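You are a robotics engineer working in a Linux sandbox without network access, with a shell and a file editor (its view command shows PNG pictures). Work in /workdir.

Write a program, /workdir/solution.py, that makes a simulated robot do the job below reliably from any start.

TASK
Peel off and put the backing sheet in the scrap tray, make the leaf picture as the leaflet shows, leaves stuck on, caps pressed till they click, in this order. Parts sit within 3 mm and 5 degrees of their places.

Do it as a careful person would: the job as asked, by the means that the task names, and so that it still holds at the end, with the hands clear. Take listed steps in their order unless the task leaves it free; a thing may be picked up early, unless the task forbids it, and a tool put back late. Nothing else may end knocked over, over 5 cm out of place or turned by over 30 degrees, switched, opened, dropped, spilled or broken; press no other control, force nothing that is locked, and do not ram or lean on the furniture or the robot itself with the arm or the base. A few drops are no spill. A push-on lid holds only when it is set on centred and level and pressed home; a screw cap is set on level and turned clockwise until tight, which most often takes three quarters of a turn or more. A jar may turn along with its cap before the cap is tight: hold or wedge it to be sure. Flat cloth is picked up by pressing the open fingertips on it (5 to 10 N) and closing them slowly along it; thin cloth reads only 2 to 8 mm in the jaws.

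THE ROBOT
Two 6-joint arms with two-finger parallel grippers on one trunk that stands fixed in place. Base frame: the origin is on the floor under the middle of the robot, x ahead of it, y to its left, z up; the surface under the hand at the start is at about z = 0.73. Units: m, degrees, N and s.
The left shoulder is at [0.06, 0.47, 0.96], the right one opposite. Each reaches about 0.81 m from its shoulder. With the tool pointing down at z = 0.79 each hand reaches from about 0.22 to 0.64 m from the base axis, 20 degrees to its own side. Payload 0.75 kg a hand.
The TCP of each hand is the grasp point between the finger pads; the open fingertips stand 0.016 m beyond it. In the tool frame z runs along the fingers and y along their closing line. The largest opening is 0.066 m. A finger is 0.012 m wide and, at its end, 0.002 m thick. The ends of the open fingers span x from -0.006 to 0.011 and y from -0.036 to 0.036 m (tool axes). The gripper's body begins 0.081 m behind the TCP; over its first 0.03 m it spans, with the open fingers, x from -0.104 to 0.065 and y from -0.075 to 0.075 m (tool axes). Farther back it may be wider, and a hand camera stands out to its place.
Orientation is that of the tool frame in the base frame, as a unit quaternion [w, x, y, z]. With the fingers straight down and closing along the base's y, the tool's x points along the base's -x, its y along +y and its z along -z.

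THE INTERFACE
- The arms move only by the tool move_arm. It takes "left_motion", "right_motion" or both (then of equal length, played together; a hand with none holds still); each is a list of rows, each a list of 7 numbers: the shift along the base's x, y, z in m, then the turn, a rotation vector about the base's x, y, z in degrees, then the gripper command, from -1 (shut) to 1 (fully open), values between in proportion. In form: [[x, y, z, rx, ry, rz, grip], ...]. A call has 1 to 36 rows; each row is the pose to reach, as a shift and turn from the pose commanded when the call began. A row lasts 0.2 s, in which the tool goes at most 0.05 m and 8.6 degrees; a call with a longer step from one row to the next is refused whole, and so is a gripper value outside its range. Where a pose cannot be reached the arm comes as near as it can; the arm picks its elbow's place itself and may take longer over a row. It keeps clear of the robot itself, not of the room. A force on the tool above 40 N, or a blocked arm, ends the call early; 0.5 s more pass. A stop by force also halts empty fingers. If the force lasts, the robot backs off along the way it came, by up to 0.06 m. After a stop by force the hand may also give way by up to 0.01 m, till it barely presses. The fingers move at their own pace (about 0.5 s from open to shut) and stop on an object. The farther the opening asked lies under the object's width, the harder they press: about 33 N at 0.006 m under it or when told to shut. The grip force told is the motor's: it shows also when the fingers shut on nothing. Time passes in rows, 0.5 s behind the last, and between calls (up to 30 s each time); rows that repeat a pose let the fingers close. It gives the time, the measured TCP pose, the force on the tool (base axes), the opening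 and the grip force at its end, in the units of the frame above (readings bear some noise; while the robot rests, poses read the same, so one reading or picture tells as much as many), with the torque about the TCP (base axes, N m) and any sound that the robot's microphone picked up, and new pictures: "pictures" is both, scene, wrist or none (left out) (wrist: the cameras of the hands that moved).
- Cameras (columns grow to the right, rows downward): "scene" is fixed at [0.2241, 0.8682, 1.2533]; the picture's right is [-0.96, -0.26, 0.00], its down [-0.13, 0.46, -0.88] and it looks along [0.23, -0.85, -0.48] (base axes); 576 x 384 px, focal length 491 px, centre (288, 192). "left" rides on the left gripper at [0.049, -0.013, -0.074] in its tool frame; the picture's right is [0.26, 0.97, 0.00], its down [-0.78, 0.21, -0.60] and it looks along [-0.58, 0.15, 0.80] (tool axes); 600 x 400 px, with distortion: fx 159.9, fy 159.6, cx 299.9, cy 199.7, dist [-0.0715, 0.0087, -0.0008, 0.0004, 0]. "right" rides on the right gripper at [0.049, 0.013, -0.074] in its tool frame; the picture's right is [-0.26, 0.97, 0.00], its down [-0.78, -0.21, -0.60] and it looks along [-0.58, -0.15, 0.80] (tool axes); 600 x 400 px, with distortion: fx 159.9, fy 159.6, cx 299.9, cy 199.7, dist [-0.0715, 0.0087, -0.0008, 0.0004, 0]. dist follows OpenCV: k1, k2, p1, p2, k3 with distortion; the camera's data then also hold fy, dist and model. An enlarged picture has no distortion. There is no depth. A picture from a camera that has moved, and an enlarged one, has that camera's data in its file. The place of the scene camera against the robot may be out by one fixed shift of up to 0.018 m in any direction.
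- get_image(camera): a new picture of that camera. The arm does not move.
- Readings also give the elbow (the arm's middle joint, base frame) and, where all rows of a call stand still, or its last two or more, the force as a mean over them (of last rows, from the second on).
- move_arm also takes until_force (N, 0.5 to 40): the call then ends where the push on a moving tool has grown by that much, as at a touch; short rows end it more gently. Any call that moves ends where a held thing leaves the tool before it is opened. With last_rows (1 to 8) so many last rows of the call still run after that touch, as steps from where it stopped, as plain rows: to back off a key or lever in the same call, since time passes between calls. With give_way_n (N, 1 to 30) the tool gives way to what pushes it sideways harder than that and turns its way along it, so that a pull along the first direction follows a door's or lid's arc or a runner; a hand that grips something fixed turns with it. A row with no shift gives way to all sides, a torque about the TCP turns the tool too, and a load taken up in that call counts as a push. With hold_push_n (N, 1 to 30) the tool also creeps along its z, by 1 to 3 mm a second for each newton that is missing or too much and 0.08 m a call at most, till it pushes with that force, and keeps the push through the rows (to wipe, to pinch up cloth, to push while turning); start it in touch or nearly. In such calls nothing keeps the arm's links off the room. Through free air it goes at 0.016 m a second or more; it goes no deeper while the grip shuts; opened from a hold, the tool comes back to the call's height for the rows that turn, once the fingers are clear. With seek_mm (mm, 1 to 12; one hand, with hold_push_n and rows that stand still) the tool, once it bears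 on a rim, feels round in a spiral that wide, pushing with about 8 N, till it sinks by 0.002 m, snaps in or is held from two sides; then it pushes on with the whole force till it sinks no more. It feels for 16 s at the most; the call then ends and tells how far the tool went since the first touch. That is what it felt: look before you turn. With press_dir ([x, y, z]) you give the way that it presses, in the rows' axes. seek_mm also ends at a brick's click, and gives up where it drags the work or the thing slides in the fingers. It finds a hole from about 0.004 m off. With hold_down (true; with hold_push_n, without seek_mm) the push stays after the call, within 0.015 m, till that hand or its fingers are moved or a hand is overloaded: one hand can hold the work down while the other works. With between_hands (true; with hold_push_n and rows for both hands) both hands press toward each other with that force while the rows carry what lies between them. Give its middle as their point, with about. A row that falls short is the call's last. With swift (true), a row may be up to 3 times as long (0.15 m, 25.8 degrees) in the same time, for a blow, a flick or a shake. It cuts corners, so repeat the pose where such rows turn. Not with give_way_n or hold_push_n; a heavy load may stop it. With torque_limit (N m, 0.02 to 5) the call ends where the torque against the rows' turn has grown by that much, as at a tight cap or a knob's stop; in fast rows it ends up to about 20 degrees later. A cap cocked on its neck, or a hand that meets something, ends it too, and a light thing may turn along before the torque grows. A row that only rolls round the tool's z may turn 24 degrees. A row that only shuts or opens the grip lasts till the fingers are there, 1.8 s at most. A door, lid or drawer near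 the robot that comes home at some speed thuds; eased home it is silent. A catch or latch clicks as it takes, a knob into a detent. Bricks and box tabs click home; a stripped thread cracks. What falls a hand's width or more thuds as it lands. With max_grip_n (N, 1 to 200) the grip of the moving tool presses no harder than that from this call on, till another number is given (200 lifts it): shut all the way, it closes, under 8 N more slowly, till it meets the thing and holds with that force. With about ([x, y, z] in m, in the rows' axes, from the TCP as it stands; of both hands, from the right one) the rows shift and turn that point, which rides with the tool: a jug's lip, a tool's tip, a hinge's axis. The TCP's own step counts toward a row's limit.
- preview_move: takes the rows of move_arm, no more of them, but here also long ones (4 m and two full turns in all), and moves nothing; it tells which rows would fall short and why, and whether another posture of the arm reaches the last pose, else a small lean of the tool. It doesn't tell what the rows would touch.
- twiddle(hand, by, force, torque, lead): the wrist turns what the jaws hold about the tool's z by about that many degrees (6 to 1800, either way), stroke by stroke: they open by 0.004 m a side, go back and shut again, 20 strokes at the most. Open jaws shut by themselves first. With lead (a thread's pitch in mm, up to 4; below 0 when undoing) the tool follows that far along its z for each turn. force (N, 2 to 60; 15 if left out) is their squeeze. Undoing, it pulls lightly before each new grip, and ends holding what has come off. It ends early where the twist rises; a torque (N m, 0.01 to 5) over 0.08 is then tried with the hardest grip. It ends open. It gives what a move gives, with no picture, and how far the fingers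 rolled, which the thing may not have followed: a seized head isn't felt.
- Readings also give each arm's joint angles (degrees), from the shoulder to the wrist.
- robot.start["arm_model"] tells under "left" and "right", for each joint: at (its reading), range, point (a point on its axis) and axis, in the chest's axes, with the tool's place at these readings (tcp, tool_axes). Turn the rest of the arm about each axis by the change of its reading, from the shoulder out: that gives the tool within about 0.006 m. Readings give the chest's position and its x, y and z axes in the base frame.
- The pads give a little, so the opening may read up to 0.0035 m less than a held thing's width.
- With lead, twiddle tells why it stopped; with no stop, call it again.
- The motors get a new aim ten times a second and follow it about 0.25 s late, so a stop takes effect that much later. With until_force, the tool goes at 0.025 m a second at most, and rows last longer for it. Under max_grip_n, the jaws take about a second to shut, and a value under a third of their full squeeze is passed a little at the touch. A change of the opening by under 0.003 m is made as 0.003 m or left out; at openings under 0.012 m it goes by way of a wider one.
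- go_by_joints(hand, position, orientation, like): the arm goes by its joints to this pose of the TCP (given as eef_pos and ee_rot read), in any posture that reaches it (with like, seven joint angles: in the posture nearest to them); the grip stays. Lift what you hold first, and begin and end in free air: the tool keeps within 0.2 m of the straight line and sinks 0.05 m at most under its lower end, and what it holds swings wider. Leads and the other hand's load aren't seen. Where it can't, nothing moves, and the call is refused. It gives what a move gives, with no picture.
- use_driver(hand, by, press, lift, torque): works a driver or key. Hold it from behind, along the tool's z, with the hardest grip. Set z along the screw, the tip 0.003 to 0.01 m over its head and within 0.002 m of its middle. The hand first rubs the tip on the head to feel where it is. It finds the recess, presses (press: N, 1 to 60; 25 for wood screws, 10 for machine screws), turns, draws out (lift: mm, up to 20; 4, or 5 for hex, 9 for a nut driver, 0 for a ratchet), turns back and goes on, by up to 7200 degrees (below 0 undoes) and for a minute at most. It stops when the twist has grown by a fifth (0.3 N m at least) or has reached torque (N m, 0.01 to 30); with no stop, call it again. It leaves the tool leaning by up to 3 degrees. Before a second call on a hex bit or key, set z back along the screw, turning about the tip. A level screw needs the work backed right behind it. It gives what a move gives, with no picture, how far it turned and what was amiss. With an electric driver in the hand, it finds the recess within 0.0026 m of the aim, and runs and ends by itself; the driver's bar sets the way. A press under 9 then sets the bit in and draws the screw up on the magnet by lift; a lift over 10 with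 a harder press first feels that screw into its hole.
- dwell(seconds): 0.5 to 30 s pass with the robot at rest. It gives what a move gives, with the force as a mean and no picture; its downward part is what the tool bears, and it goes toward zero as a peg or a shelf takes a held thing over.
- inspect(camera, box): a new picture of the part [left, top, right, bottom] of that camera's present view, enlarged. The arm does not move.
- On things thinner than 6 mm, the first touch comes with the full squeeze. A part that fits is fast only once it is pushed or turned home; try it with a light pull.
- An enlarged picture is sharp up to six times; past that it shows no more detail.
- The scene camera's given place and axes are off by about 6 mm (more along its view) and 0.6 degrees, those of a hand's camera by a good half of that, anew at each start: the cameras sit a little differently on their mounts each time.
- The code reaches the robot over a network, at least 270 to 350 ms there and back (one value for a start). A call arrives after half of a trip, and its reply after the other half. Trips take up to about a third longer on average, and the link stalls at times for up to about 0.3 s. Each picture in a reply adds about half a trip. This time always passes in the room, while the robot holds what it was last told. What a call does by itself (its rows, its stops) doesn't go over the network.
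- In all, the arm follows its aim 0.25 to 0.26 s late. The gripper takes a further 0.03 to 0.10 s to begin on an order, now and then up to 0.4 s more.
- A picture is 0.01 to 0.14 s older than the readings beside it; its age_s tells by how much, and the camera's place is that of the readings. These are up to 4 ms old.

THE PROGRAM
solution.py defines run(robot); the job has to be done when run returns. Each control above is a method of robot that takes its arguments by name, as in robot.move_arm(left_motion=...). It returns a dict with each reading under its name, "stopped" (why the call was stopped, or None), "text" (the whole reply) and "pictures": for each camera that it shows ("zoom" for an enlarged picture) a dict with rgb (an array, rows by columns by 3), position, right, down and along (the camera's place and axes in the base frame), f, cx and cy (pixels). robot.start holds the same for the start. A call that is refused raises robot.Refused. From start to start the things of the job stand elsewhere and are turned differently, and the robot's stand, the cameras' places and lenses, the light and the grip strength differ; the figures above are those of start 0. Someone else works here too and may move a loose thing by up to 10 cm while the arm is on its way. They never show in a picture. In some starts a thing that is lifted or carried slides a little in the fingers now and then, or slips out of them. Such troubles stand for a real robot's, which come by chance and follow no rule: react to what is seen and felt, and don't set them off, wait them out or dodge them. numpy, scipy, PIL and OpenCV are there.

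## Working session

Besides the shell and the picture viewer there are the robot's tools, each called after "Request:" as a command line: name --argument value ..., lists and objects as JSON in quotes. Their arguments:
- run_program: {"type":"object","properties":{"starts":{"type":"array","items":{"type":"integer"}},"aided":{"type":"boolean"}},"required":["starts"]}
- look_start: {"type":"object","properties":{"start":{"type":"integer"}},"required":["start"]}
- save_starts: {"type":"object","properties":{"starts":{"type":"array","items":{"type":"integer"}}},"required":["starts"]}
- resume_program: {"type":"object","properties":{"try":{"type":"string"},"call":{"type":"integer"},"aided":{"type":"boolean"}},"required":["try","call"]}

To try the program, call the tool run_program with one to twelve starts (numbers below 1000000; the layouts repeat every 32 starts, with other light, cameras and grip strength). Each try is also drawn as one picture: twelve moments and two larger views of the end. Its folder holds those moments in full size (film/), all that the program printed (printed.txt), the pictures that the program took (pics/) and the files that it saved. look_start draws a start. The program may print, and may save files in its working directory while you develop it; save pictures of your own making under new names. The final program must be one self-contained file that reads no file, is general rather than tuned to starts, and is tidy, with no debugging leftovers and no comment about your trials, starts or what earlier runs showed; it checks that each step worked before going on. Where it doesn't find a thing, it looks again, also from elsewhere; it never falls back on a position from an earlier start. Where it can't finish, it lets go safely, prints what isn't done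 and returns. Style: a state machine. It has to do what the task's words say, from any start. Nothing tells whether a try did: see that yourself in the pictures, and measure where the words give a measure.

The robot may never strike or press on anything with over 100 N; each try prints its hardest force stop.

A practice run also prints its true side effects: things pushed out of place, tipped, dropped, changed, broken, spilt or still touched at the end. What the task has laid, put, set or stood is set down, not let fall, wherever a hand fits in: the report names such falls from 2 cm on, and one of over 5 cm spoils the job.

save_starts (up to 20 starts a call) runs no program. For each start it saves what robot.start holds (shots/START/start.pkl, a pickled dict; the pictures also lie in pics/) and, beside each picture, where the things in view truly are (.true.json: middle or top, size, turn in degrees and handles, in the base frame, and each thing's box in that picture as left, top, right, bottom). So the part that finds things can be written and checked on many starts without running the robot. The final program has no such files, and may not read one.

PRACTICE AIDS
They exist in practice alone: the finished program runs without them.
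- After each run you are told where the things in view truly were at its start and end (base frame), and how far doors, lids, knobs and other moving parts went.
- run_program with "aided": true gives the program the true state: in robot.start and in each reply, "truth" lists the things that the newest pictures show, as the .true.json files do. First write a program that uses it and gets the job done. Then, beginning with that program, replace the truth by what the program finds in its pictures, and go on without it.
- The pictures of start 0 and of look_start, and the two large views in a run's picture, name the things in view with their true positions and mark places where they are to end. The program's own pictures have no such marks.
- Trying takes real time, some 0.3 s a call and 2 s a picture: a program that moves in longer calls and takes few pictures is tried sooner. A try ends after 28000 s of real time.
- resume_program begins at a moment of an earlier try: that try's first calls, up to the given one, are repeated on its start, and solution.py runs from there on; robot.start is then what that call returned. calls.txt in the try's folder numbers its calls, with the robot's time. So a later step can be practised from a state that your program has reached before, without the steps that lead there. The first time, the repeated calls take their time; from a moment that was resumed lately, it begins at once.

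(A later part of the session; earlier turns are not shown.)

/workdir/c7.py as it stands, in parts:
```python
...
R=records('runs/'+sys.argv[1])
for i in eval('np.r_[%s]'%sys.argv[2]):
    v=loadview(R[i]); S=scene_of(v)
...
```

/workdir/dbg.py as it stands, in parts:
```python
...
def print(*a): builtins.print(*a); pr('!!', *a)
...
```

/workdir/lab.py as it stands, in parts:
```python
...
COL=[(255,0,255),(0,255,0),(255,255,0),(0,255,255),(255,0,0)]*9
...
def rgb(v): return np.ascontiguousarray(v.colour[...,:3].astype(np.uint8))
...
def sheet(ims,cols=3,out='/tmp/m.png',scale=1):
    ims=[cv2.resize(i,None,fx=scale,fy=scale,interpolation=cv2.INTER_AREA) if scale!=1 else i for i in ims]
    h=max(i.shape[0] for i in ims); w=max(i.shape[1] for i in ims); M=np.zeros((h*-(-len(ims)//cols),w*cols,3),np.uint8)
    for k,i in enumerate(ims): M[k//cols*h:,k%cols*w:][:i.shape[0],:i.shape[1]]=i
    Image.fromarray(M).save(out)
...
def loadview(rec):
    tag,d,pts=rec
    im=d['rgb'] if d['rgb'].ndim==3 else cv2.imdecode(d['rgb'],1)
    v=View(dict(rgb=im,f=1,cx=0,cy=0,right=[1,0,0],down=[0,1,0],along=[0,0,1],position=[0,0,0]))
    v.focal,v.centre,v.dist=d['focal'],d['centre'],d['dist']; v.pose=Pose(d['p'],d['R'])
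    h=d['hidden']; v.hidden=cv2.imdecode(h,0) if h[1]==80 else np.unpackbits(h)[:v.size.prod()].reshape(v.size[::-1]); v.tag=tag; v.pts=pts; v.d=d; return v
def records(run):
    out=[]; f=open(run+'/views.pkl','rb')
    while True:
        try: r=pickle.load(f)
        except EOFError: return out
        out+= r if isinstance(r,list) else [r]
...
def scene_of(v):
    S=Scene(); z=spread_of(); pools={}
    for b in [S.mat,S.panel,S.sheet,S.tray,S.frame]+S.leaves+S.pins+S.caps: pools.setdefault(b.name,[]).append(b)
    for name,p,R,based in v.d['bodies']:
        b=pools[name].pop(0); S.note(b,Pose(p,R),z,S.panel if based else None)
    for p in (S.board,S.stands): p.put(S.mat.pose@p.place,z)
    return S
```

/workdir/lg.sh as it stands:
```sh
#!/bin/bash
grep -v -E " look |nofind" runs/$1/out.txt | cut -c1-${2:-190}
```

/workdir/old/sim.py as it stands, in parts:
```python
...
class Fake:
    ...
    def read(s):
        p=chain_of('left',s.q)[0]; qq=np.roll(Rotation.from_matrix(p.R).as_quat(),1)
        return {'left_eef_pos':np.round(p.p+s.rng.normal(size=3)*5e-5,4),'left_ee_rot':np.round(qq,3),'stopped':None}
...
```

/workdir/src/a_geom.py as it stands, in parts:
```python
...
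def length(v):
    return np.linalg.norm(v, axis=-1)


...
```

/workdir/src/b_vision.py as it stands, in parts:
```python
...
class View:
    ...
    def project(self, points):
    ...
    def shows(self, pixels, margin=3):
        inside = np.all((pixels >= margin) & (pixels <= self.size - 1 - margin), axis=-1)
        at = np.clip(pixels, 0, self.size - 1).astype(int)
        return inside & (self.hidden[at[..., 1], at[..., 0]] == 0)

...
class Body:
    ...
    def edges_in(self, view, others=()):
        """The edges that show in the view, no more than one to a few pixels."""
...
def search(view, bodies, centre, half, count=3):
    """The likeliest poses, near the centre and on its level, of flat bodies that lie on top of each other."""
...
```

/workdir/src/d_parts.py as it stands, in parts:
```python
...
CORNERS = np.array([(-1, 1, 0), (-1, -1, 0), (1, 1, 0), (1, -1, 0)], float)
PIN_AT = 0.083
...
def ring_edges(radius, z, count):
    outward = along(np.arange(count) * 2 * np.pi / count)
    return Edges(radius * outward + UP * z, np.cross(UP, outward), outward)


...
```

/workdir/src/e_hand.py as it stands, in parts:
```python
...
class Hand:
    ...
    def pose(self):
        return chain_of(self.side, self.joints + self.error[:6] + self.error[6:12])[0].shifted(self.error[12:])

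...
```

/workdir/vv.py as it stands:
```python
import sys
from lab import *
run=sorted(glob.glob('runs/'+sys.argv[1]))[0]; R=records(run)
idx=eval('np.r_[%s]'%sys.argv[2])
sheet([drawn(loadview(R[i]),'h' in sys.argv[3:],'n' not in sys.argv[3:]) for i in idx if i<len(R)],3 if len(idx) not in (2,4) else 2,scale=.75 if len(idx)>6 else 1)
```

```bash
cd /workdir; ./lg.sh 042_start45 200 | grep -v -E "nudge|start \[|fingers" | sed -n '12,110p'
```

```text
    calib 0.96 9
    find cap 0.92/52 [-172.  306.    5.] y-1 l0 4.4s
PEEL c39 t70.1 
  REACH_FOR c39 t70.1 pin left cost 0.08 tilt 12>12 head -39>-39 to [-123.  123.   21.] y-40 l0
  SLID [ 2.2 -0.4  0.   0.   0.   1.1] 
  REACH_FOR c60 t103.9 backing sheet right cost 0.41 tilt -0>-0 head -43>-43 to [-38.  40.   6.] y1 l0
    picked gap 0.0 [  0.    3.8 -27.5 -20.    0.    0. ]
    find scrap tray 0.98/125 [  -0. -245.   19.] y-0 l0 0.3s
    find backing sheet 0.85/132 [  -1. -246.    3.] y0 l0 0.5s
LAY_LEAF c95 t160.2 
  REACH_FOR c95 t160.2 red leaf left cost 0.50 tilt 30>30 head -93>-55 to [ 0. 78. 12.] y26 l0
    find red leaf 0.78/87 [-170.   45.   13.] y-12 l0 0.5s
    picked gap 0.0552 [ 0.9 -1.1  0.3  0.2  0.  -0.3]
    placed red leaf 0.28 [ 0.3 -0.8 -0.4]
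     press 12 [ 1.8 -0.6  1.4 -0.2 -0.1  0.5] [-3.0, 2.8, 17.3]
    placed red leaf 0.25 [ 0.2 -0.7 -0.5]
LAY_LEAF c139 t228.6 
  REACH_FOR c139 t228.6 green leaf right cost 0.55 tilt 36>36 head 74>35 to [ 1. -4. 12.] y-24 l0
    find green leaf 0.76/92 [-170.  136.   13.] y15 l0 0.4s
    picked gap 0.0543 [-0.2 -0.1 -0.3 -0.1  0.9 -0.1]
    placed green leaf 0.56 [0.4 1.6 0.4]
     press 12 [-0.4  1.5  1.2  0.2 -0.5  0.6] [1.5, 1.7, 17.2]
    placed green leaf 0.61 [0.5 1.8 0.5]
!! Setback: the green leaf lies off its place
  BACK_OFF c189 t305.5 
LAY_LEAF c190 t309.1 
  REACH_FOR c190 t309.1 green leaf right cost 0.53 tilt 36>36 head 35>35 to [ 1. -4. 12.] y-24 l0
    find green leaf 0.72/98 [ 1. -3. 12.] y-24 l0 0.3s
    picked gap 0.0543 [ 0.1 -0.2  0.2 -0.   0.1  0.6]
    placed green leaf 0.27 [0.3 0.7 0.5]
     press 12 [ 0.1  0.8  1.4  0.2 -0.2  0.1] [0.4, 0.7, 13.5]
    placed green leaf 0.27 [0.  0.8 0.4]
LAY_LEAF c234 t368.0 
  REACH_FOR c234 t368.0 orange leaf right cost 0.08 tilt 0>0 head 63>-6 to [-162. -198.    5.] y-61 l0
    find orange leaf 0.64/105 [-170. -135.   13.] y8 l0 0.4s
    picked gap 0.052 [ 1.9  0.9  0.6 -0.4  0.3 -0. ]
      SLOW settle
    find orange leaf 0.76/101 [-161. -198.    5.] y-61 l0 0.8s
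  REACH_FOR c279 t428.8 orange leaf right cost 0.55 tilt 36>36 head -62>40 to [-82.  76.  12.] y41 l0
    find orange leaf 0.76/97 [-161. -198.    5.] y-61 l0 0.3s
    picked gap 0.0547 [ 0.4 -0.   1.  -0.2 -0.4  0.5]
    placed orange leaf 0.38 [-0.6 -1.   0.1]
     press 12 [ 0.3  0.5  1.4 -0.3 -0.2 -0. ] [-8.5, -12.6, 21.1]
    placed orange leaf 0.40 [-0.7 -1.  -0. ]
LAY_LEAF c333 t506.3 
  REACH_FOR c333 t506.3 purple leaf right cost 0.21 tilt 18>18 head 63>49 to [-81.  -5.  12.] y-34 l0
    find purple leaf 0.77/95 [-170.  -44.   13.] y-20 l0 0.7s
    picked gap 0.0552 [-0.  -0.2 -0.3 -0.4  0.3  0. ]
    placed purple leaf 0.23 [0.6 0.4 0.3]
     press 12 [ 0.7  1.3  1.1  0.6 -0.   0.2] [1.3, 1.3, 18.5]
    placed purple leaf 0.19 [0.4 0.4 0.1]
LAY_LEAF c375 t567.5 
LAY_FRAME c375 t567.5 
  REACH_FOR c375 t567.5 frame left cost 0.62 tilt 30>30 head -87>-88 to [-40.  36.  14.] y-89 l0
    find frame 0.73/219 [ -1. 250.   7.] y2 l0 0.1s
    picked gap 0.011 [-0.2 -0.   1.  -0.  -0.2 -0. ]
      SLOW settle
    sink 8 [ 0.1 -0.1 19.6  0.1 -0.1  0.2] [ 0.8 -0.3 14.4 -0.2 -0.6 -0.1]
    sink 8 [ 0.4  0.2 19.  -0.  -0.1  0.1] [-0.2 -0.5 14.2 -0.  -0.3  0. ]
      SLOW settle
    sink 8 [ 0.5 -0.2 19.3 -0.1 -0.3  0.2] [ 1.  -0.7 14.5 -0.2 -0.7 -0.2]
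    sink 8 [ 0.6  0.1 18.9 -0.2 -0.1  0.2] [ 0.3 -0.4 14.1 -0.4 -0.4 -0.2]
      SLOW settle
    sink 8 [-0.1  0.3 19.6 -0.2 -0.1  0.3] [ 1.4 -1.2 14.3 -0.3 -0.7  0.3]
    sink 8 [-0.5 -0.2 19.7  0.1  0.3  0. ] [ 1.5 -0.7 14.  -0.3  0.1 -0.1]
    sink 9 [ 0.3  0.3 19.9  0.  -0.5 -0.1] [ 1.1 -0.1 14.4 -0.4 -0.6 -0.1]
      SLOW settle
    sink 7 [-0.5  0.3 19.3 -0.   0.2  0.2] [ 1.5 -0.6 14.9 -0.5 -0.4  0. ]
!! Setback: the frame doesn't go over the pin
  BACK_OFF c641 t889.1 
LAY_FRAME c649 t902.5 
    find frame 0.87/369 [ -0. 251.   7.] y1 l0 1.6s
  REACH_FOR c653 t909.4 frame left cost 0.62 tilt 30>30 head -88>-89 to [-40.  36.  14.] y-90 l0
    find frame 0.74/230 [  0. 250.   7.] y1 l0 0.5s
    picked gap 0.011 [ 0.3 -0.   0.8  0.  -0.1 -0. ]
      SLOW settle
    sink 8 [-0.1 -0.2 19.1  0.2 -0.3  0.1] [ 0.4 -2.1 14.2 -0.6 -0.5  0.2]
      SLOW settle
    sink 8 [-0.1  0.1 19.5 -0.  -0.2  0.3] [ 0.3 -1.7 13.6 -0.1 -0.4  0.3]
    sink 6 [-0.3  0.1 17.9  0.2 -0.  -0.1] [ 0.9 -0.1 14.6 -0.  -0.3  0.2]
    sink 9 [-0.  -0.5 19.3 -0.1 -0.7  0.4] [ 2.6 -1.5 14.4 -0.3 -0.6  0.3]
      SLOW settle
    sink 9 [ 0.3  0.  19.6 -0.   0.3 -0. ] [ 0.9 -0.7 14.1 -0.4 -0.  -0.3]
    sink 8 [-0.4  0.1 19.   0.2  0.   0.2] [ 1.3 -0.5 14.8 -0.3 -0.8  0.1]
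      SLOW settle
    sink 6 [ 0.2  0.4 19.2  0.   0.4  0.1] [-1.2 -0.1 14.2 -0.2 -0.3 -0.1]
      SLOW settle
    sink 6 [-1.6  0.7 17.9 -0.1  0.3 -0.4] [ 0.7  0.3 15.3 -0.4 -0.3 -0.1]
!! Setback: the frame doesn't go over the pin
  BACK_OFF c890 t1194.5 
LAY_FRAME c900 t1210.2 
    find frame 0.87/360 [  1. 251.   7.] y1 l0 1.1s
  REACH_FOR c904 t1216.8 frame left cost 0.66 tilt 30>30 head -88>-89 to [-39.  35.  14.] y-90 l0
    find frame 0.74/238 [  2. 250.   7.] y1 l0 0.4s
    picked gap 0.011 [ 1.2 -0.   0.3 -0.   0.6 -0. ]
      SLOW settle
      SLOW settle
!! Setback: the left hand doesn't get where it should
  BACK_OFF c950 t1280.3 
```

```bash
cd /workdir; ./lg.sh 042_start45 200 | grep -v -E "nudge|start \[|fingers" | sed -n '111,135p'; grep -n -A42 "REACH_FOR c375" runs/042_start45/out.txt | grep -v -E "nudge|start \[" | cut -c1-230; ./lg.sh 042_start58 | head -16
```

```text
LAY_FRAME c957 t1292.4 
    find frame 0.86/365 [  2. 251.   7.] y1 l0 0.5s
  REACH_FOR c961 t1299.5 frame left cost 0.67 tilt 30>30 head -88>-89 to [-39.  35.  14.] y-90 l0
    find frame 0.74/240 [  3. 249.   7.] y1 l0 0.3s
    picked gap 0.011 [-0.9 -0.   0.7  0.  -0.1  0. ]
    sink 4 [ 0.3  0.1 19.9  0.2  0.   0.1] [-0.1 -0.4  1.1  0.3  0.2 -0.2]
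PRESS_CAP c998 t1353.8 
  REACH_FOR c998 t1353.8 cap right cost 0.01 tilt 0>0 head 30>41 to [-121.  -48.   20.] y39 l0
    find cap 0.86/52 [-226. -280.    5.] y-1 l0 0.6s
    picked gap 0.0138 [-0.2 -0.   0.2  0.   0.2  0.1]
      SLOW settle
    sink 5 [-0.2  0.   9.9 -0.4  0.6  0.1] [0.1 0.8 1.  0.  0.2 0.2]
   REPLY 1058 1438.7 ['heard: snap']
     press 18 [-1.4 -0.7 -0.6  0.3 -0.2  0.2] [10.1, 11.9, 9.7]
PRESS_CAP c1063 t1444.5 
  REACH_FOR c1063 t1444.5 cap left cost 0.28 tilt 12>12 head 0>-39 to [-120.  118.   20.] y-40 l0
    find cap 0.75/53 [-245.  207.   -4.] y-1 l0 0.6s
    picked gap 0.014 [ 0.8 -0.  -0.5  0.1 -0.2  0.4]
    sink 12 [-0.6  0.1 11.5 -0.9 -0.3  0. ] [ 0.6 -0.3  1.8 -0.8 -0.7 -0.3]
   REPLY 1119 1522.5 ['heard: snap']
     press 18 [-0.3 -0.4 -1.3  0.4 -0.1 -0.4] [1.7, -2.0, 21.0]
PRESS_CAP c1124 t1527.9 
  REACH_FOR c1124 t1527.9 cap left cost 0.44 tilt 36>36 head 60>-29 to [ 46. 116.  20.] y-30 l0
    find cap 0.78/54 [-172.  306.    5.] y-1 l0 0.7s
    picked gap 0.014 [-0.8 -0.   1.   0.1 -0.5  0.1]
148:  REACH_FOR c375 t567.5 frame left cost 0.62 tilt 30>30 head -87>-88 to [-40.  36.  14.] y-89 l0
149-      look 112 l [-0.4  0.9 -0.5  0.3  0.1 -0. ] mat0.80/45 pan0.73/55 fra0.74/432 scr0.51/42 bac0.08/29 red0.25/31 
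150-    find frame 0.73/219 [ -1. 250.   7.] y2 l0 0.1s
151-      look 114 l [-0.3 -0.1  0.2  0.1  0.   0.1] mat0.77/62 pan0.69/72 scr0.53/38 bac0.22/41 red0.24/42 gre0.25/30 fra0.67/287 
152-      look 116 l [ 0.7  0.1  0.5 -0.  -0.1  0.1] mat0.83/51 pan0.63/70 scr0.44/38 red0.22/45 gre0.31/32 fra0.65/274 
153-    picked gap 0.011 [-0.2 -0.   1.  -0.  -0.2 -0. ]
154-      look 118 l [ 0.1 -0.5  0.8  0.1 -0.2 -0.1] pan0.78/141 ora0.15/42 fra0.72/114 H[-0.1 -0.  -0.2 -0.3  0.1  0.1]
155-      SLOW settle
169-      look 120 l [ 1.  -0.2 -1.  -0.  -0.2  0.1] pan0.72/133 ora0.48/38 fra0.68/113 H[-0.3 -0.4 -0.2 -0.6  0.  -0.1]
170-      look 122 l [ 1.   0.3  0.9 -0.1 -0.1  0.1] pan0.73/132 ora0.54/58 fra0.73/114 H[-0.3 -0.6 -0.2 -0.9 -0.  -0.1]
171-      look 124 l [ 0.1 -0.1  0.3 -0.  -0.1 -0. ] pan0.75/133 ora0.50/59 fra0.72/114 H[-0.3 -0.8 -0.1 -0.9  0.  -0.1]
172-    sink 8 [ 0.1 -0.1 19.6  0.1 -0.1  0.2] [ 0.8 -0.3 14.4 -0.2 -0.6 -0.1]
173-      look 126 l [ 0.4  0.1  0.1  0.  -0.   0. ] pan0.74/132 ora0.51/53 fra0.72/113 H[-0.2 -0.8  0.1 -1.1  0.3 -0.1]
174-    sink 8 [ 0.4  0.2 19.  -0.  -0.1  0.1] [-0.2 -0.5 14.2 -0.  -0.3  0. ]
175-      SLOW settle
189-      look 128 l [ 0.9 -0.3 -0.4 -0.1 -0.1  0.3] pan0.59/116 ora0.51/58 fra0.72/115 H[ 0.  -0.6  0.2 -1.4  0.4 -0.1]
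190-      look 130 l [ 0.  -0.4  0.2  0.  -0.1 -0.1] pan0.71/131 ora0.51/61 fra0.71/116 H[-0.2 -0.8  0.2 -1.3  0.4 -0.1]
SURVEY c0 tNone 
    calib 0.97 0
    find scrap tray 0.89/94 [  -2. -245.   19.] y0 l0 0.4s
    find frame 0.91/139 [  0. 251.   7.] y2 l0 0.4s
    find orange leaf 0.67/102 [-170. -135.   13.] y8 l0 1.0s
    find purple leaf 0.77/95 [-170.  -46.   13.] y-20 l0 3.4s
    find cap 0.93/53 [-125. -295.    5.] y-2 l0 3.3s
    find cap 0.85/51 [-232. -280.    5.] y-2 l0 2.8s
    calib 0.89 7
    find red leaf 0.75/95 [-169.   46.   13.] y-12 l0 5.5s
    find green leaf 0.71/105 [-169.  136.   13.] y15 l0 6.4s
    find cap 0.90/51 [-209.  215.    5.] y-2 l0 2.8s
    find cap 0.89/52 [-192.  371.   -4.] y-2 l0 4.8s
PEEL c38 t63.6 
  REACH_FOR c38 t63.6 backing sheet right cost 0.66 tilt -0>-0 head -43>-43 to [0. 0. 6.] y0 l0
    picked gap 0.0 [  0.   10.9 -43.4 -32.5   0.    0. ]
```

```bash
cd /workdir; python vv.py 042_start45 123,124,129,130 h; grep -E " look |sink|Setback|picked" runs/042_start45/out.txt | awk '/look 11[0-9]/{f=1} f' | head -90 | cut -c1-200
```

```text
      look 110 r [-1.5  0.4  0.1  0.   0.1  0.6] mat0.92/71 pan0.82/163 fra0.81/88 scr0.66/43 red0.66/41 gre0.77/27 ora0.51/33 pur0.69/179 
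      look 112 l [-0.4  0.9 -0.5  0.3  0.1 -0. ] mat0.80/45 pan0.73/55 fra0.74/432 scr0.51/42 bac0.08/29 red0.25/31 
      look 114 l [-0.3 -0.1  0.2  0.1  0.   0.1] mat0.77/62 pan0.69/72 scr0.53/38 bac0.22/41 red0.24/42 gre0.25/30 fra0.67/287 
      look 116 l [ 0.7  0.1  0.5 -0.  -0.1  0.1] mat0.83/51 pan0.63/70 scr0.44/38 red0.22/45 gre0.31/32 fra0.65/274 
    picked gap 0.011 [-0.2 -0.   1.  -0.  -0.2 -0. ]
      look 118 l [ 0.1 -0.5  0.8  0.1 -0.2 -0.1] pan0.78/141 ora0.15/42 fra0.72/114 H[-0.1 -0.  -0.2 -0.3  0.1  0.1]
      look 120 l [ 1.  -0.2 -1.  -0.  -0.2  0.1] pan0.72/133 ora0.48/38 fra0.68/113 H[-0.3 -0.4 -0.2 -0.6  0.  -0.1]
      look 122 l [ 1.   0.3  0.9 -0.1 -0.1  0.1] pan0.73/132 ora0.54/58 fra0.73/114 H[-0.3 -0.6 -0.2 -0.9 -0.  -0.1]
      look 124 l [ 0.1 -0.1  0.3 -0.  -0.1 -0. ] pan0.75/133 ora0.50/59 fra0.72/114 H[-0.3 -0.8 -0.1 -0.9  0.  -0.1]
    sink 8 [ 0.1 -0.1 19.6  0.1 -0.1  0.2] [ 0.8 -0.3 14.4 -0.2 -0.6 -0.1]
      look 126 l [ 0.4  0.1  0.1  0.  -0.   0. ] pan0.74/132 ora0.51/53 fra0.72/113 H[-0.2 -0.8  0.1 -1.1  0.3 -0.1]
    sink 8 [ 0.4  0.2 19.  -0.  -0.1  0.1] [-0.2 -0.5 14.2 -0.  -0.3  0. ]
      look 128 l [ 0.9 -0.3 -0.4 -0.1 -0.1  0.3] pan0.59/116 ora0.51/58 fra0.72/115 H[ 0.  -0.6  0.2 -1.4  0.4 -0.1]
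      look 130 l [ 0.  -0.4  0.2  0.  -0.1 -0.1] pan0.71/131 ora0.51/61 fra0.71/116 H[-0.2 -0.8  0.2 -1.3  0.4 -0.1]
      look 132 l [ 0.5 -0.4  0.3 -0.1 -0.2 -0.1] pan0.71/137 ora0.56/56 fra0.74/112 H[-0.2 -0.9  0.2 -1.4  0.4 -0.1]
    sink 8 [ 0.5 -0.2 19.3 -0.1 -0.3  0.2] [ 1.  -0.7 14.5 -0.2 -0.7 -0.2]
      look 134 l [ 0.3  1.  -0.3  0.   0.   0. ] pan0.83/116 ora0.51/67 fra0.76/114 H[-0.1 -0.8  0.3 -1.4  0.5 -0. ]
      look 136 l [ 0.2  0.  -0.1  0.  -0.   0. ] pan0.80/116 ora0.52/69 fra0.73/114 H[-0.1 -0.8  0.4 -1.4  0.6 -0. ]
    sink 8 [ 0.6  0.1 18.9 -0.2 -0.1  0.2] [ 0.3 -0.4 14.1 -0.4 -0.4 -0.2]
      look 138 l [-0.5 -0.2 -0.1 -0.  -0.1 -0.3] pan0.72/135 ora0.50/58 fra0.69/112 H[ 0.  -0.7  0.5 -1.8  0.8  0.1]
      look 140 l [-1.1  0.8 -2.1  0.  -0.1 -0.1] pan0.81/101 red0.64/28 ora0.55/37 fra0.73/114 H[ 0.1 -0.8  0.4 -1.9  0.8  0.1]
      look 142 l [-0.3  0.1  0.3 -0.1 -0.   0.1] pan0.72/132 red0.71/26 ora0.58/58 fra0.72/114 H[-0.1 -0.7  0.4 -2.   0.7  0.1]
    sink 8 [-0.1  0.3 19.6 -0.2 -0.1  0.3] [ 1.4 -1.2 14.3 -0.3 -0.7  0.3]
      look 144 l [-1.  -0.1  0.9 -0.1  0.3 -0.2] pan0.45/134 ora0.46/64 fra0.72/112 H[-0.1 -0.8  0.3 -2.2  0.5  0.2]
      look 146 l [-0.5  0.2  0.1 -0.   0.1 -0.2] pan0.73/133 ora0.50/65 fra0.73/113 H[-0.1 -0.8  0.3 -2.   0.6  0.1]
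      look 148 l [-0.  -0.1  0.5 -0.   0.   0. ] pan0.72/135 ora0.53/60 fra0.72/113 H[-0.1 -0.8  0.3 -2.   0.5  0.1]
    sink 8 [-0.5 -0.2 19.7  0.1  0.3  0. ] [ 1.5 -0.7 14.  -0.3  0.1 -0.1]
      look 150 l [ 0.1  0.   0.5 -0.1  0.  -0.1] pan0.73/134 ora0.46/62 fra0.70/116 H[-0.1 -0.5  0.3 -2.7  0.7  0.4]
    sink 9 [ 0.3  0.3 19.9  0.  -0.5 -0.1] [ 1.1 -0.1 14.4 -0.4 -0.6 -0.1]
      look 152 l [ 0.8  0.4 -0.7 -0.1 -0.1  0.3] pan0.78/114 ora0.51/61 fra0.73/114 H[ 0.2 -0.8  0.7 -2.5  1.   0.4]
      look 154 l [ 0.2  0.3  0.1 -0.1 -0.   0.1] pan0.69/117 ora0.57/72 fra0.73/115 H[ 0.2 -0.7  0.7 -2.4  1.   0.3]
      look 156 l [ 0.1 -0.  -0.   0.  -0.1 -0. ] pan0.73/133 ora0.58/63 fra0.71/114 H[ 0.2 -0.8  0.7 -2.2  1.1  0.3]
    sink 7 [-0.5  0.3 19.3 -0.   0.2  0.2] [ 1.5 -0.6 14.9 -0.5 -0.4  0. ]
!! Setback: the frame doesn't go over the pin
      look 158 l [-1.  -0.5  0.4 -0.1  0.2  0.4] mat0.97/51 pan0.77/199 scr0.81/34 red0.55/118 gre0.58/51 ora0.56/74 pur0.49/58 
      look 160 l [ 0.3 -0.4  0.5  0.1 -0.1 -0.1] mat0.81/38 pan0.72/57 scr0.47/48 bac0.16/31 red0.38/33 fra0.74/449 
      look 162 l [ 0.2  0.6 -0.8  0.3 -0.3  0.1] mat0.78/49 pan0.74/69 scr0.49/55 bac0.35/42 red0.25/48 gre0.36/35 fra0.67/278 
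      look 164 l [0.2 0.1 0.3 0.1 0.  0.1] mat0.84/48 pan0.70/70 scr0.47/36 red0.26/46 gre0.30/30 fra0.63/264 
    picked gap 0.011 [ 0.3 -0.   0.8  0.  -0.1 -0. ]
      look 166 l [ 1.6  0.5  0.7  0.2 -0.1  0.3] pan0.79/135 ora0.43/52 fra0.71/111 H[-0.5 -0.5 -0.3 -0.3  0.2 -0.1]
      look 168 l [ 1.4 -0.6 -1.  -0.2 -0.4  0.1] pan0.84/116 ora0.57/47 fra0.71/112 H[-0.7 -0.7 -0.5 -0.6  0.  -0.1]
      look 170 l [ 0.1 -0.2  0.4  0.  -0.1 -0.2] pan0.83/121 ora0.42/57 fra0.73/112 H[-0.7 -0.8 -0.5 -0.8  0.  -0.2]
    sink 8 [-0.1 -0.2 19.1  0.2 -0.3  0.1] [ 0.4 -2.1 14.2 -0.6 -0.5  0.2]
      look 172 l [ 0.1  0.5 -0.8  0.2  0.   0. ] pan0.75/130 ora0.57/48 fra0.74/114 H[-0.5 -0.8  0.  -1.   0.5 -0.2]
      look 174 l [-0.2  0.3  0.2  0.1 -0.  -0.1] pan0.75/132 ora0.48/59 fra0.69/113 H[-0.5 -0.8  0.1 -1.   0.6 -0.2]
      look 176 l [-0.3  0.3 -0.1 -0.  -0.1  0.1] pan0.74/131 ora0.45/57 fra0.72/113 H[-0.4 -0.8  0.1 -1.   0.6 -0.2]
    sink 8 [-0.1  0.1 19.5 -0.  -0.2  0.3] [ 0.3 -1.7 13.6 -0.1 -0.4  0.3]
      look 178 l [-0.2  0.1  0.4  0.1 -0.  -0.2] pan0.77/134 ora0.42/57 fra0.71/114 H[-0.2 -0.7  0.5 -1.3  1.1 -0.2]
      look 180 l [-0.3 -0.1 -0.1 -0.   0.1 -0. ] pan0.72/133 ora0.46/37 fra0.75/113 H[-0.2 -0.8  0.6 -1.2  1.2 -0.1]
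    sink 6 [-0.3  0.1 17.9  0.2 -0.  -0.1] [ 0.9 -0.1 14.6 -0.  -0.3  0.2]
      look 182 l [ 0.2 -0.3 -0.2  0.1 -0.1 -0. ] pan0.79/117 ora0.51/61 fra0.72/114 H[-0.3 -0.8  0.4 -1.6  1.   0. ]
    sink 9 [-0.  -0.5 19.3 -0.1 -0.7  0.4] [ 2.6 -1.5 14.4 -0.3 -0.6  0.3]
      look 184 l [-0.3 -0.2  0.2 -0.1 -0.1 -0.3] pan0.74/132 ora0.48/54 fra0.71/113 H[-0.2 -0.8  0.4 -1.6  1.1  0. ]
      look 186 l [ 0.5 -0.2  0.2 -0.  -0.1 -0. ] pan0.77/132 ora0.52/61 fra0.73/114 H[-0.2 -0.9  0.5 -1.5  1.2 -0. ]
    sink 9 [ 0.3  0.  19.6 -0.   0.3 -0. ] [ 0.9 -0.7 14.1 -0.4 -0.  -0.3]
      look 188 l [-0.9 -0.6  0.2  0.1  0.  -0.3] pan0.75/134 ora0.41/57 fra0.71/114 H[-0.1 -0.6  0.6 -2.1  1.3  0.2]
      look 190 l [-0.1  0.2  0.2  0.1 -0.1 -0.1] pan0.72/132 ora0.53/58 fra0.71/114 H[-0.1 -0.7  0.7 -2.   1.4  0.1]
    sink 8 [-0.4  0.1 19.   0.2  0.   0.2] [ 1.3 -0.5 14.8 -0.3 -0.8  0.1]
      look 192 l [-0.2 -0.4  0.  -0.  -0.1 -0.1] pan0.74/129 ora0.55/56 fra0.72/112 H[-0.  -0.8  0.8 -1.8  1.6  0.1]
      look 194 l [-0.2  0.  -0.1  0.   0.1  0.2] pan0.77/128 ora0.48/57 fra0.72/111 H[-0.  -0.8  0.9 -1.8  1.6  0. ]
    sink 6 [ 0.2  0.4 19.2  0.   0.4  0.1] [-1.2 -0.1 14.2 -0.2 -0.3 -0.1]
      look 196 l [ 0.1  0.1  0.3  0.  -0.1 -0.2] pan0.77/132 ora0.48/49 fra0.71/113 H[-0.1 -0.9  0.6 -1.6  1.4  0.1]
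    sink 6 [-1.6  0.7 17.9 -0.1  0.3 -0.4] [ 0.7  0.3 15.3 -0.4 -0.3 -0.1]
!! Setback: the frame doesn't go over the pin
      look 198 l [ 0.1 -1.6 -0.5 -0.3 -0.1  0.3] mat0.96/52 pan0.89/184 scr0.82/35 red0.55/124 gre0.58/47 ora0.53/75 pur0.50/60 
      look 200 l [-0.6 -1.1  1.2  0.1 -0.2  0. ] mat0.79/38 pan0.74/62 scr0.51/49 bac0.21/35 red0.42/35 gre0.48/27 fra0.75/463 
      look 202 l [ 0.6 -0.   0.4  0.  -0.2  0.1] mat0.76/58 pan0.75/70 scr0.57/40 bac0.40/40 red0.24/43 gre0.36/33 fra0.65/285 
      look 204 l [ 0.4 -0.1 -0.  -0.  -0.3  0. ] mat0.81/46 pan0.73/68 scr0.44/37 bac0.13/26 red0.25/53 gre0.33/35 fra0.67/268 
    picked gap 0.011 [ 1.2 -0.   0.3 -0.   0.6 -0. ]
      look 206 l [ 0.8 -0.   1.4 -0.2 -0.  -0.3] pan0.77/144 ora0.36/32 fra0.71/115 H[-0.3 -0.2 -0.3 -0.5 -0.  -0.3]
      look 208 l [ 2.2 -0.6  2.3 -0.  -0.2 -0.1] pan0.74/138 ora0.56/65 fra0.71/114 H[-0.2 -0.7 -0.  -0.6  0.1 -0.2]
!! Setback: the left hand doesn't get where it should
      look 210 l [-0.4 -0.3 -0.9 -0.1  0.2  0.1] mat0.96/54 pan0.88/181 scr0.83/31 red0.52/115 gre0.61/47 ora0.57/70 pur0.58/63 
      look 212 l [-0.5 -1.   1.1 -0.  -0.  -0.3] mat0.76/40 pan0.75/54 scr0.54/51 bac0.25/35 red0.35/32 fra0.75/472 
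      look 214 l [ 1.1 -0.2  0.5  0.1 -0.3  0. ] mat0.74/53 pan0.74/68 scr0.50/53 bac0.36/44 red0.23/50 gre0.34/38 fra0.68/291 
      look 216 l [-0.3  1.1  0.2  0.2  0.3  0.1] mat0.85/45 pan0.74/67 scr0.54/34 bac0.07/26 red0.24/46 gre0.33/37 fra0.63/270 
    picked gap 0.011 [-0.9 -0.   0.7  0.  -0.1  0. ]
      look 218 l [ 1.2 -0.   1.3 -0.1 -0.1  0.1] pan0.74/135 ora0.37/43 fra0.70/109 H[-0.2 -0.1 -0.3 -0.2  0.1  0.1]
      look 220 l [ 0.2 -0.   0.4 -0.1  0.1 -0.1] pan0.82/133 ora0.41/52 fra0.67/111 H[-0.2 -0.1 -0.3 -0.2  0.1  0. ]
    sink 4 [ 0.3  0.1 19.9  0.2  0.   0.1] [-0.1 -0.4  1.1  0.3  0.2 -0.2]
      look 222 l [ 0.7 -0.2  1.9 -0.1 -0.1 -0.2] mat0.76/141 scr0.67/155 bac0.63/59 red0.53/139 gre0.28/83 ora0.63/130 pur0.24/50 fra0.80/136 
      look 224 r [-0.2 -0.5 -0.1  0.   0.1 -0.5] cap0.79/78 scr0.77/50 bac0.88/29 
      look 226 r [ 0.2 -0.2 -0.2 -0.1 -0.1 -0.1] scr0.66/48 bac0.95/30 cap0.81/82 
      look 228 r [-0.6 -0.4  0.  -0.2  0.2 -0. ] scr0.67/49 cap0.79/81 
    picked gap 0.0138 [-0.2 -0.   0.2  0.   0.2  0.1]
      look 230 r [-0.5  0.2 -0.4  0.   0.3  0.1] mat0.84/39 pin0.50/19 scr0.60/70 bac0.91/69 cap0.80/10 H[-0.5 -0.2 -0.5  0.   0.1  0. ]
      look 232 r [0.3 1.2 1.4 0.1 0.  0. ] mat0.74/35 scr0.67/69 bac0.87/67 cap0.84/14 H[-0.2 -0.1 -1.  -0.   1.7  0. ]
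      look 234 r [-0.8  0.1 -1.8  0.1  0.1 -0. ] mat0.85/35 scr0.69/66 bac0.91/64 cap0.86/14 H[-0.  -0.1 -1.  -0.   1.9  0. ]
      look 236 r [-0.2  0.  -0.3 -0.   0.1 -0. ] mat0.95/35 scr0.71/67 bac0.87/66 cap0.89/14 H[-0.2 -0.1 -1.   0.   1.7  0. ]
    sink 5 [-0.2  0.   9.9 -0.4  0.6  0.1] [0.1 0.8 1.  0.  0.2 0.2]
```

View /tmp/m.png

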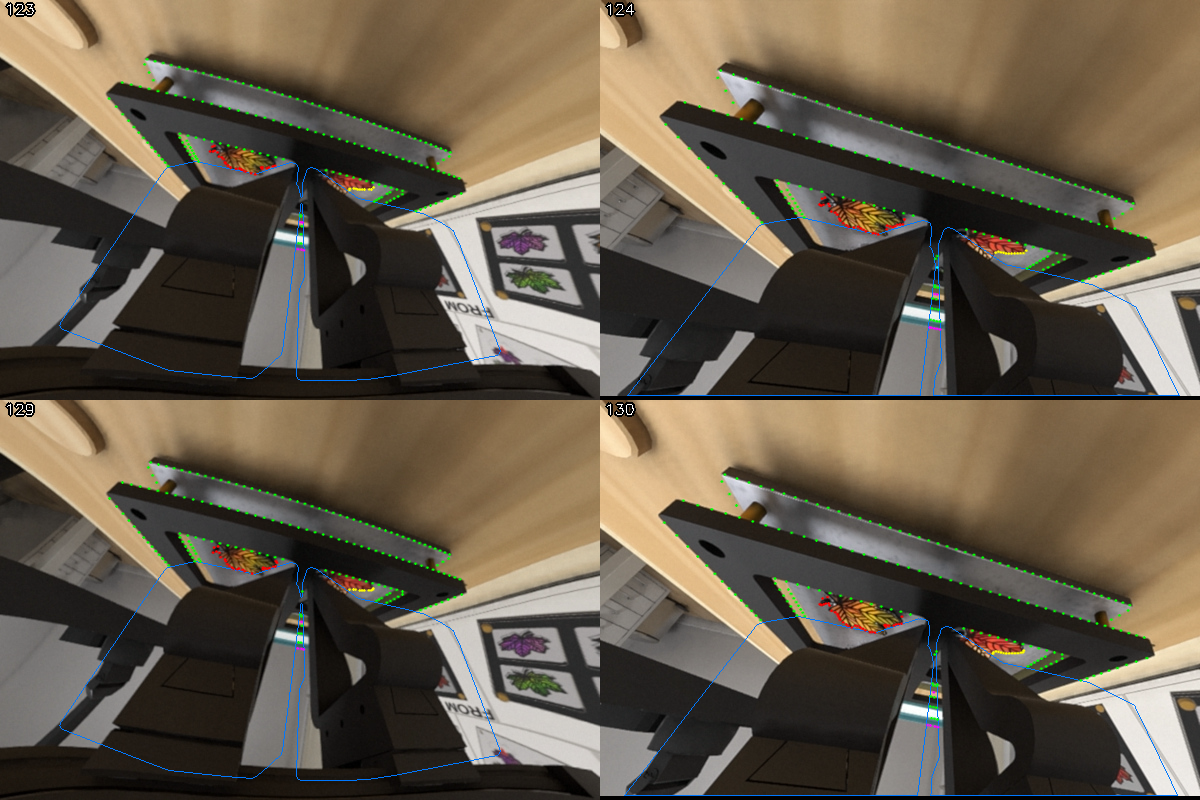

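```bash
cd /workdir; cat > c12.py <<'E'
import re,glob,sys
for f in sorted(g for a in sys.argv[1:] for g in glob.glob('runs/%s*/out.txt'%a)):
    L=open(f).read().split('\n'); on=False
    for l in L:
        if 'REACH_FOR' in l and ' frame ' in l and on: head=re.search(r'(left|right).*head \S+',l).group(0); H=[]; sinks=[]
        if l.startswith('LAY_FRAME'): on=True; head=None
        if on and head:
            m=re.search(r'H(\[.*\])',l)
            if m: H.append(m.group(1))
            if l.strip().startswith('sink'): sinks.append(H[-1])
            if l.startswith('PRESS_CAP') or 'BACK_OFF' in l: print(f[5:-8],head,'sinks',len(sinks),'first',sinks[:1]); head=None
        if l.startswith('PRESS_CAP'): on=False
E
python c12.py 038 039 040 041 042
```

```text
038_start1 left cost 0.12 tilt 12>12 head 4>0 sinks 0 first []
038_start1 left cost 0.75 tilt -0>0 head 94>-90 sinks 1 first ['[ 0.2  0.3 -0.3  0.2  0.2 -0. ]']
038_start12 left cost 0.03 tilt 0>0 head 4>2 sinks 1 first ['[-0.8  0.1 -0.2 -0.2 -0.1 -0.1]']
038_start23 left cost 0.11 tilt 12>12 head 6>4 sinks 1 first ['[-0.2  0.  -0.3  0.3 -0.4 -0. ]']
038_start25 left cost 13.47 tilt 42>42 head -88>-90 sinks 0 first []
038_start25 left cost 13.47 tilt 42>42 head -88>-90 sinks 0 first []
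038_start25 left cost 13.47 tilt 42>42 head -88>-90 sinks 0 first []
038_start25 left cost 13.47 tilt 42>42 head -88>-90 sinks 0 first []
038_start25 left cost 13.47 tilt 42>42 head -88>-90 sinks 0 first []
038_start25 left cost 13.47 tilt 42>42 head -88>-90 sinks 0 first []
038_start25 left cost 13.47 tilt 42>42 head -88>-90 sinks 0 first []
038_start4 left cost 0.07 tilt 6>6 head -1>-3 sinks 0 first []
038_start4 left cost 12.02 tilt 0>0 head -2>-4 sinks 0 first []
038_start4 left cost 12.02 tilt 0>0 head -2>-4 sinks 0 first []
038_start4 left cost 12.02 tilt 0>0 head -2>-4 sinks 0 first []
038_start4 left cost 12.02 tilt 0>0 head -2>-4 sinks 0 first []
038_start4 left cost 12.02 tilt 0>0 head -2>-4 sinks 0 first []
038_start4 left cost 12.02 tilt 0>0 head -2>-4 sinks 0 first []
039_start1 left cost 0.12 tilt 12>12 head 2>-1 sinks 1 first ['[ 0.4  0.1 -0.1  0.2 -0.2 -0.1]']
039_start10 left cost 0.36 tilt 24>24 head 3>-0 sinks 1 first ['[0. 0. 0. 0. 0. 0.]']
039_start12 left cost 0.03 tilt 0>0 head 4>2 sinks 1 first ['[-0.7  0.1 -0.3 -0.1 -0.1 -0.1]']
039_start28 left cost 0.20 tilt 18>18 head 1>-1 sinks 1 first ['[ 0.1  0.1 -0.3 -0.1 -0.2 -0.1]']
039_start4 left cost 0.07 tilt 6>6 head -1>-2 sinks 1 first ['[-0.1  0.3 -0.2  0.1 -0.2 -0.1]']
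040_start15 left cost 0.14 tilt 18>18 head 10>10 sinks 1 first ['[-0.   0.1 -0.2 -0.1 -0.2  0.1]']
040_start25 left cost 0.89 tilt 36>36 head -88>-91 sinks 1 first ['[-1.2  0.  -0.4 -0.2 -0.2 -0.4]']
040_start28 left cost 0.19 tilt 18>18 head -1>-3 sinks 2 first ['[-0.   0.2 -0.2 -0.1 -0.3 -0.1]']
040_start4 left cost 0.07 tilt 0>0 head -1>-3 sinks 0 first []
040_start4 left cost 0.05 tilt 0>0 head -1>-3 sinks 1 first ['[-0.1  0.  -0.  -0.  -0.1  0.1]']
040_start6 left cost 0.16 tilt 12>12 head 4>2 sinks 1 first ['[-0.1  0.1 -0.6  0.2 -0.5 -0. ]']
042_start29 left cost 0.51 tilt 24>24 head -88>-90 sinks 1 first ['[-0.8  0.4 -0.6 -0.3 -0.2 -0.2]']
042_start32 left cost 0.15 tilt 18>18 head -1>-3 sinks 1 first ['[ 0.3  0.4  1.5 -1.7 -0.6  0.4]']
042_start34 left cost 0.15 tilt 18>18 head 2>1 sinks 1 first ['[-0.4  0.3 -0.6  0.5 -0.4  0. ]']
042_start4 left cost 0.07 tilt 6>6 head -1>-3 sinks 0 first []
042_start4 left cost 0.07 tilt 0>0 head -1>-3 sinks 2 first ['[ 0.2  0.1 -0.1 -0.  -0.1 -0.1]']
042_start40 left cost 0.69 tilt 30>30 head -90>-93 sinks 1 first ['[-0.2 -0.1 -0.5  0.  -0.2 -0.1]']
042_start41 left cost 0.66 tilt 30>30 head -88>-89 sinks 0 first []
042_start41 left cost 0.63 tilt 30>30 head -88>-89 sinks 2 first ['[-0.4 -0.5 -0.4  0.2 -0.1 -0.2]']
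042_start45 left cost 0.62 tilt 30>30 head -87>-88 sinks 8 first ['[-0.3 -0.8 -0.1 -0.9  0.  -0.1]']
042_start45 left cost 0.62 tilt 30>30 head -88>-89 sinks 8 first ['[-0.7 -0.8 -0.5 -0.8  0.  -0.2]']
042_start45 left cost 0.66 tilt 30>30 head -88>-89 sinks 0 first []
042_start45 left cost 0.67 tilt 30>30 head -88>-89 sinks 1 first ['[-0.2 -0.1 -0.3 -0.2  0.1  0. ]']
042_start47 left cost 0.14 tilt 18>18 head 8>6 sinks 1 first ['[ 0.4  0.1  1.5 -0.1  1.3 -0.1]']
042_start53 left cost 0.32 tilt 24>24 head 2>-0 sinks 1 first ['[ 0.3  0.3  0.5 -0.7 -0.5  0.2]']
042_start54 left cost 0.10 tilt 6>6 head -3>-5 sinks 1 first ['[-0.2  0.  -0.   0.  -0.1  0. ]']
042_start56 left cost 0.58 tilt 30>30 head -87>-90 sinks 2 first ['[-0.6 -0.2 -0.2 -0.2 -0.1 -0. ]']
042_start58 left cost 0.09 tilt 6>6 head 4>1 sinks 1 first ['[-0.1  0.1 -0.1  0.1 -0.2  0. ]']
```

```bash
cd /workdir; cat > c13.py <<'E'
from lab import *
import sys
R=records('runs/'+sys.argv[1]); ims=[]
for i in eval('np.r_[%s]'%sys.argv[2]):
    v=loadview(R[i]); S=scene_of(v)
    for c in CORNERS:
        pin=[p for p in S.pins if length((p.pose.p-S.frame.pose(c*PIN_AT))[:2])<.02][0]
        u=v.project(pin.pose.p)
        if not v.shows(u,20): continue
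        k=4; h=50; x0,y0=(u-h).astype(int)
        im=cv2.warpAffine(rgb(v),np.array([[k,0,-x0*k+(k-1)/2],[0,k,-y0*k+(k-1)/2]],float),(2*h*k,2*h*k),flags=cv2.INTER_CUBIC)
        im=(255*(im/255.)**.6).astype(np.uint8)
        pts=[S.frame.pose(c*PIN_AT+ring_edges(.0035,0,24).points)]+[pin.pose(ring_edges(.0023,z,16).points) for z in (-.015,)]+[S.frame.edges_in(v,S.known).points,S.panel.edges_in(v,S.known).points]
        for P,col in zip(pts,COL):
            for q in v.project(P): cv2.circle(im,(int((q[0]-x0)*k+1.5),int((q[1]-y0)*k+1.5)),1,col,-1)
        cv2.putText(im,str(i),(4,14),0,.5,(255,255,255),1); ims.append(im)
sheet(ims,4,scale=.85)
E
python c13.py 042_start45 124,136,170,220
```

```text
(no output)
```

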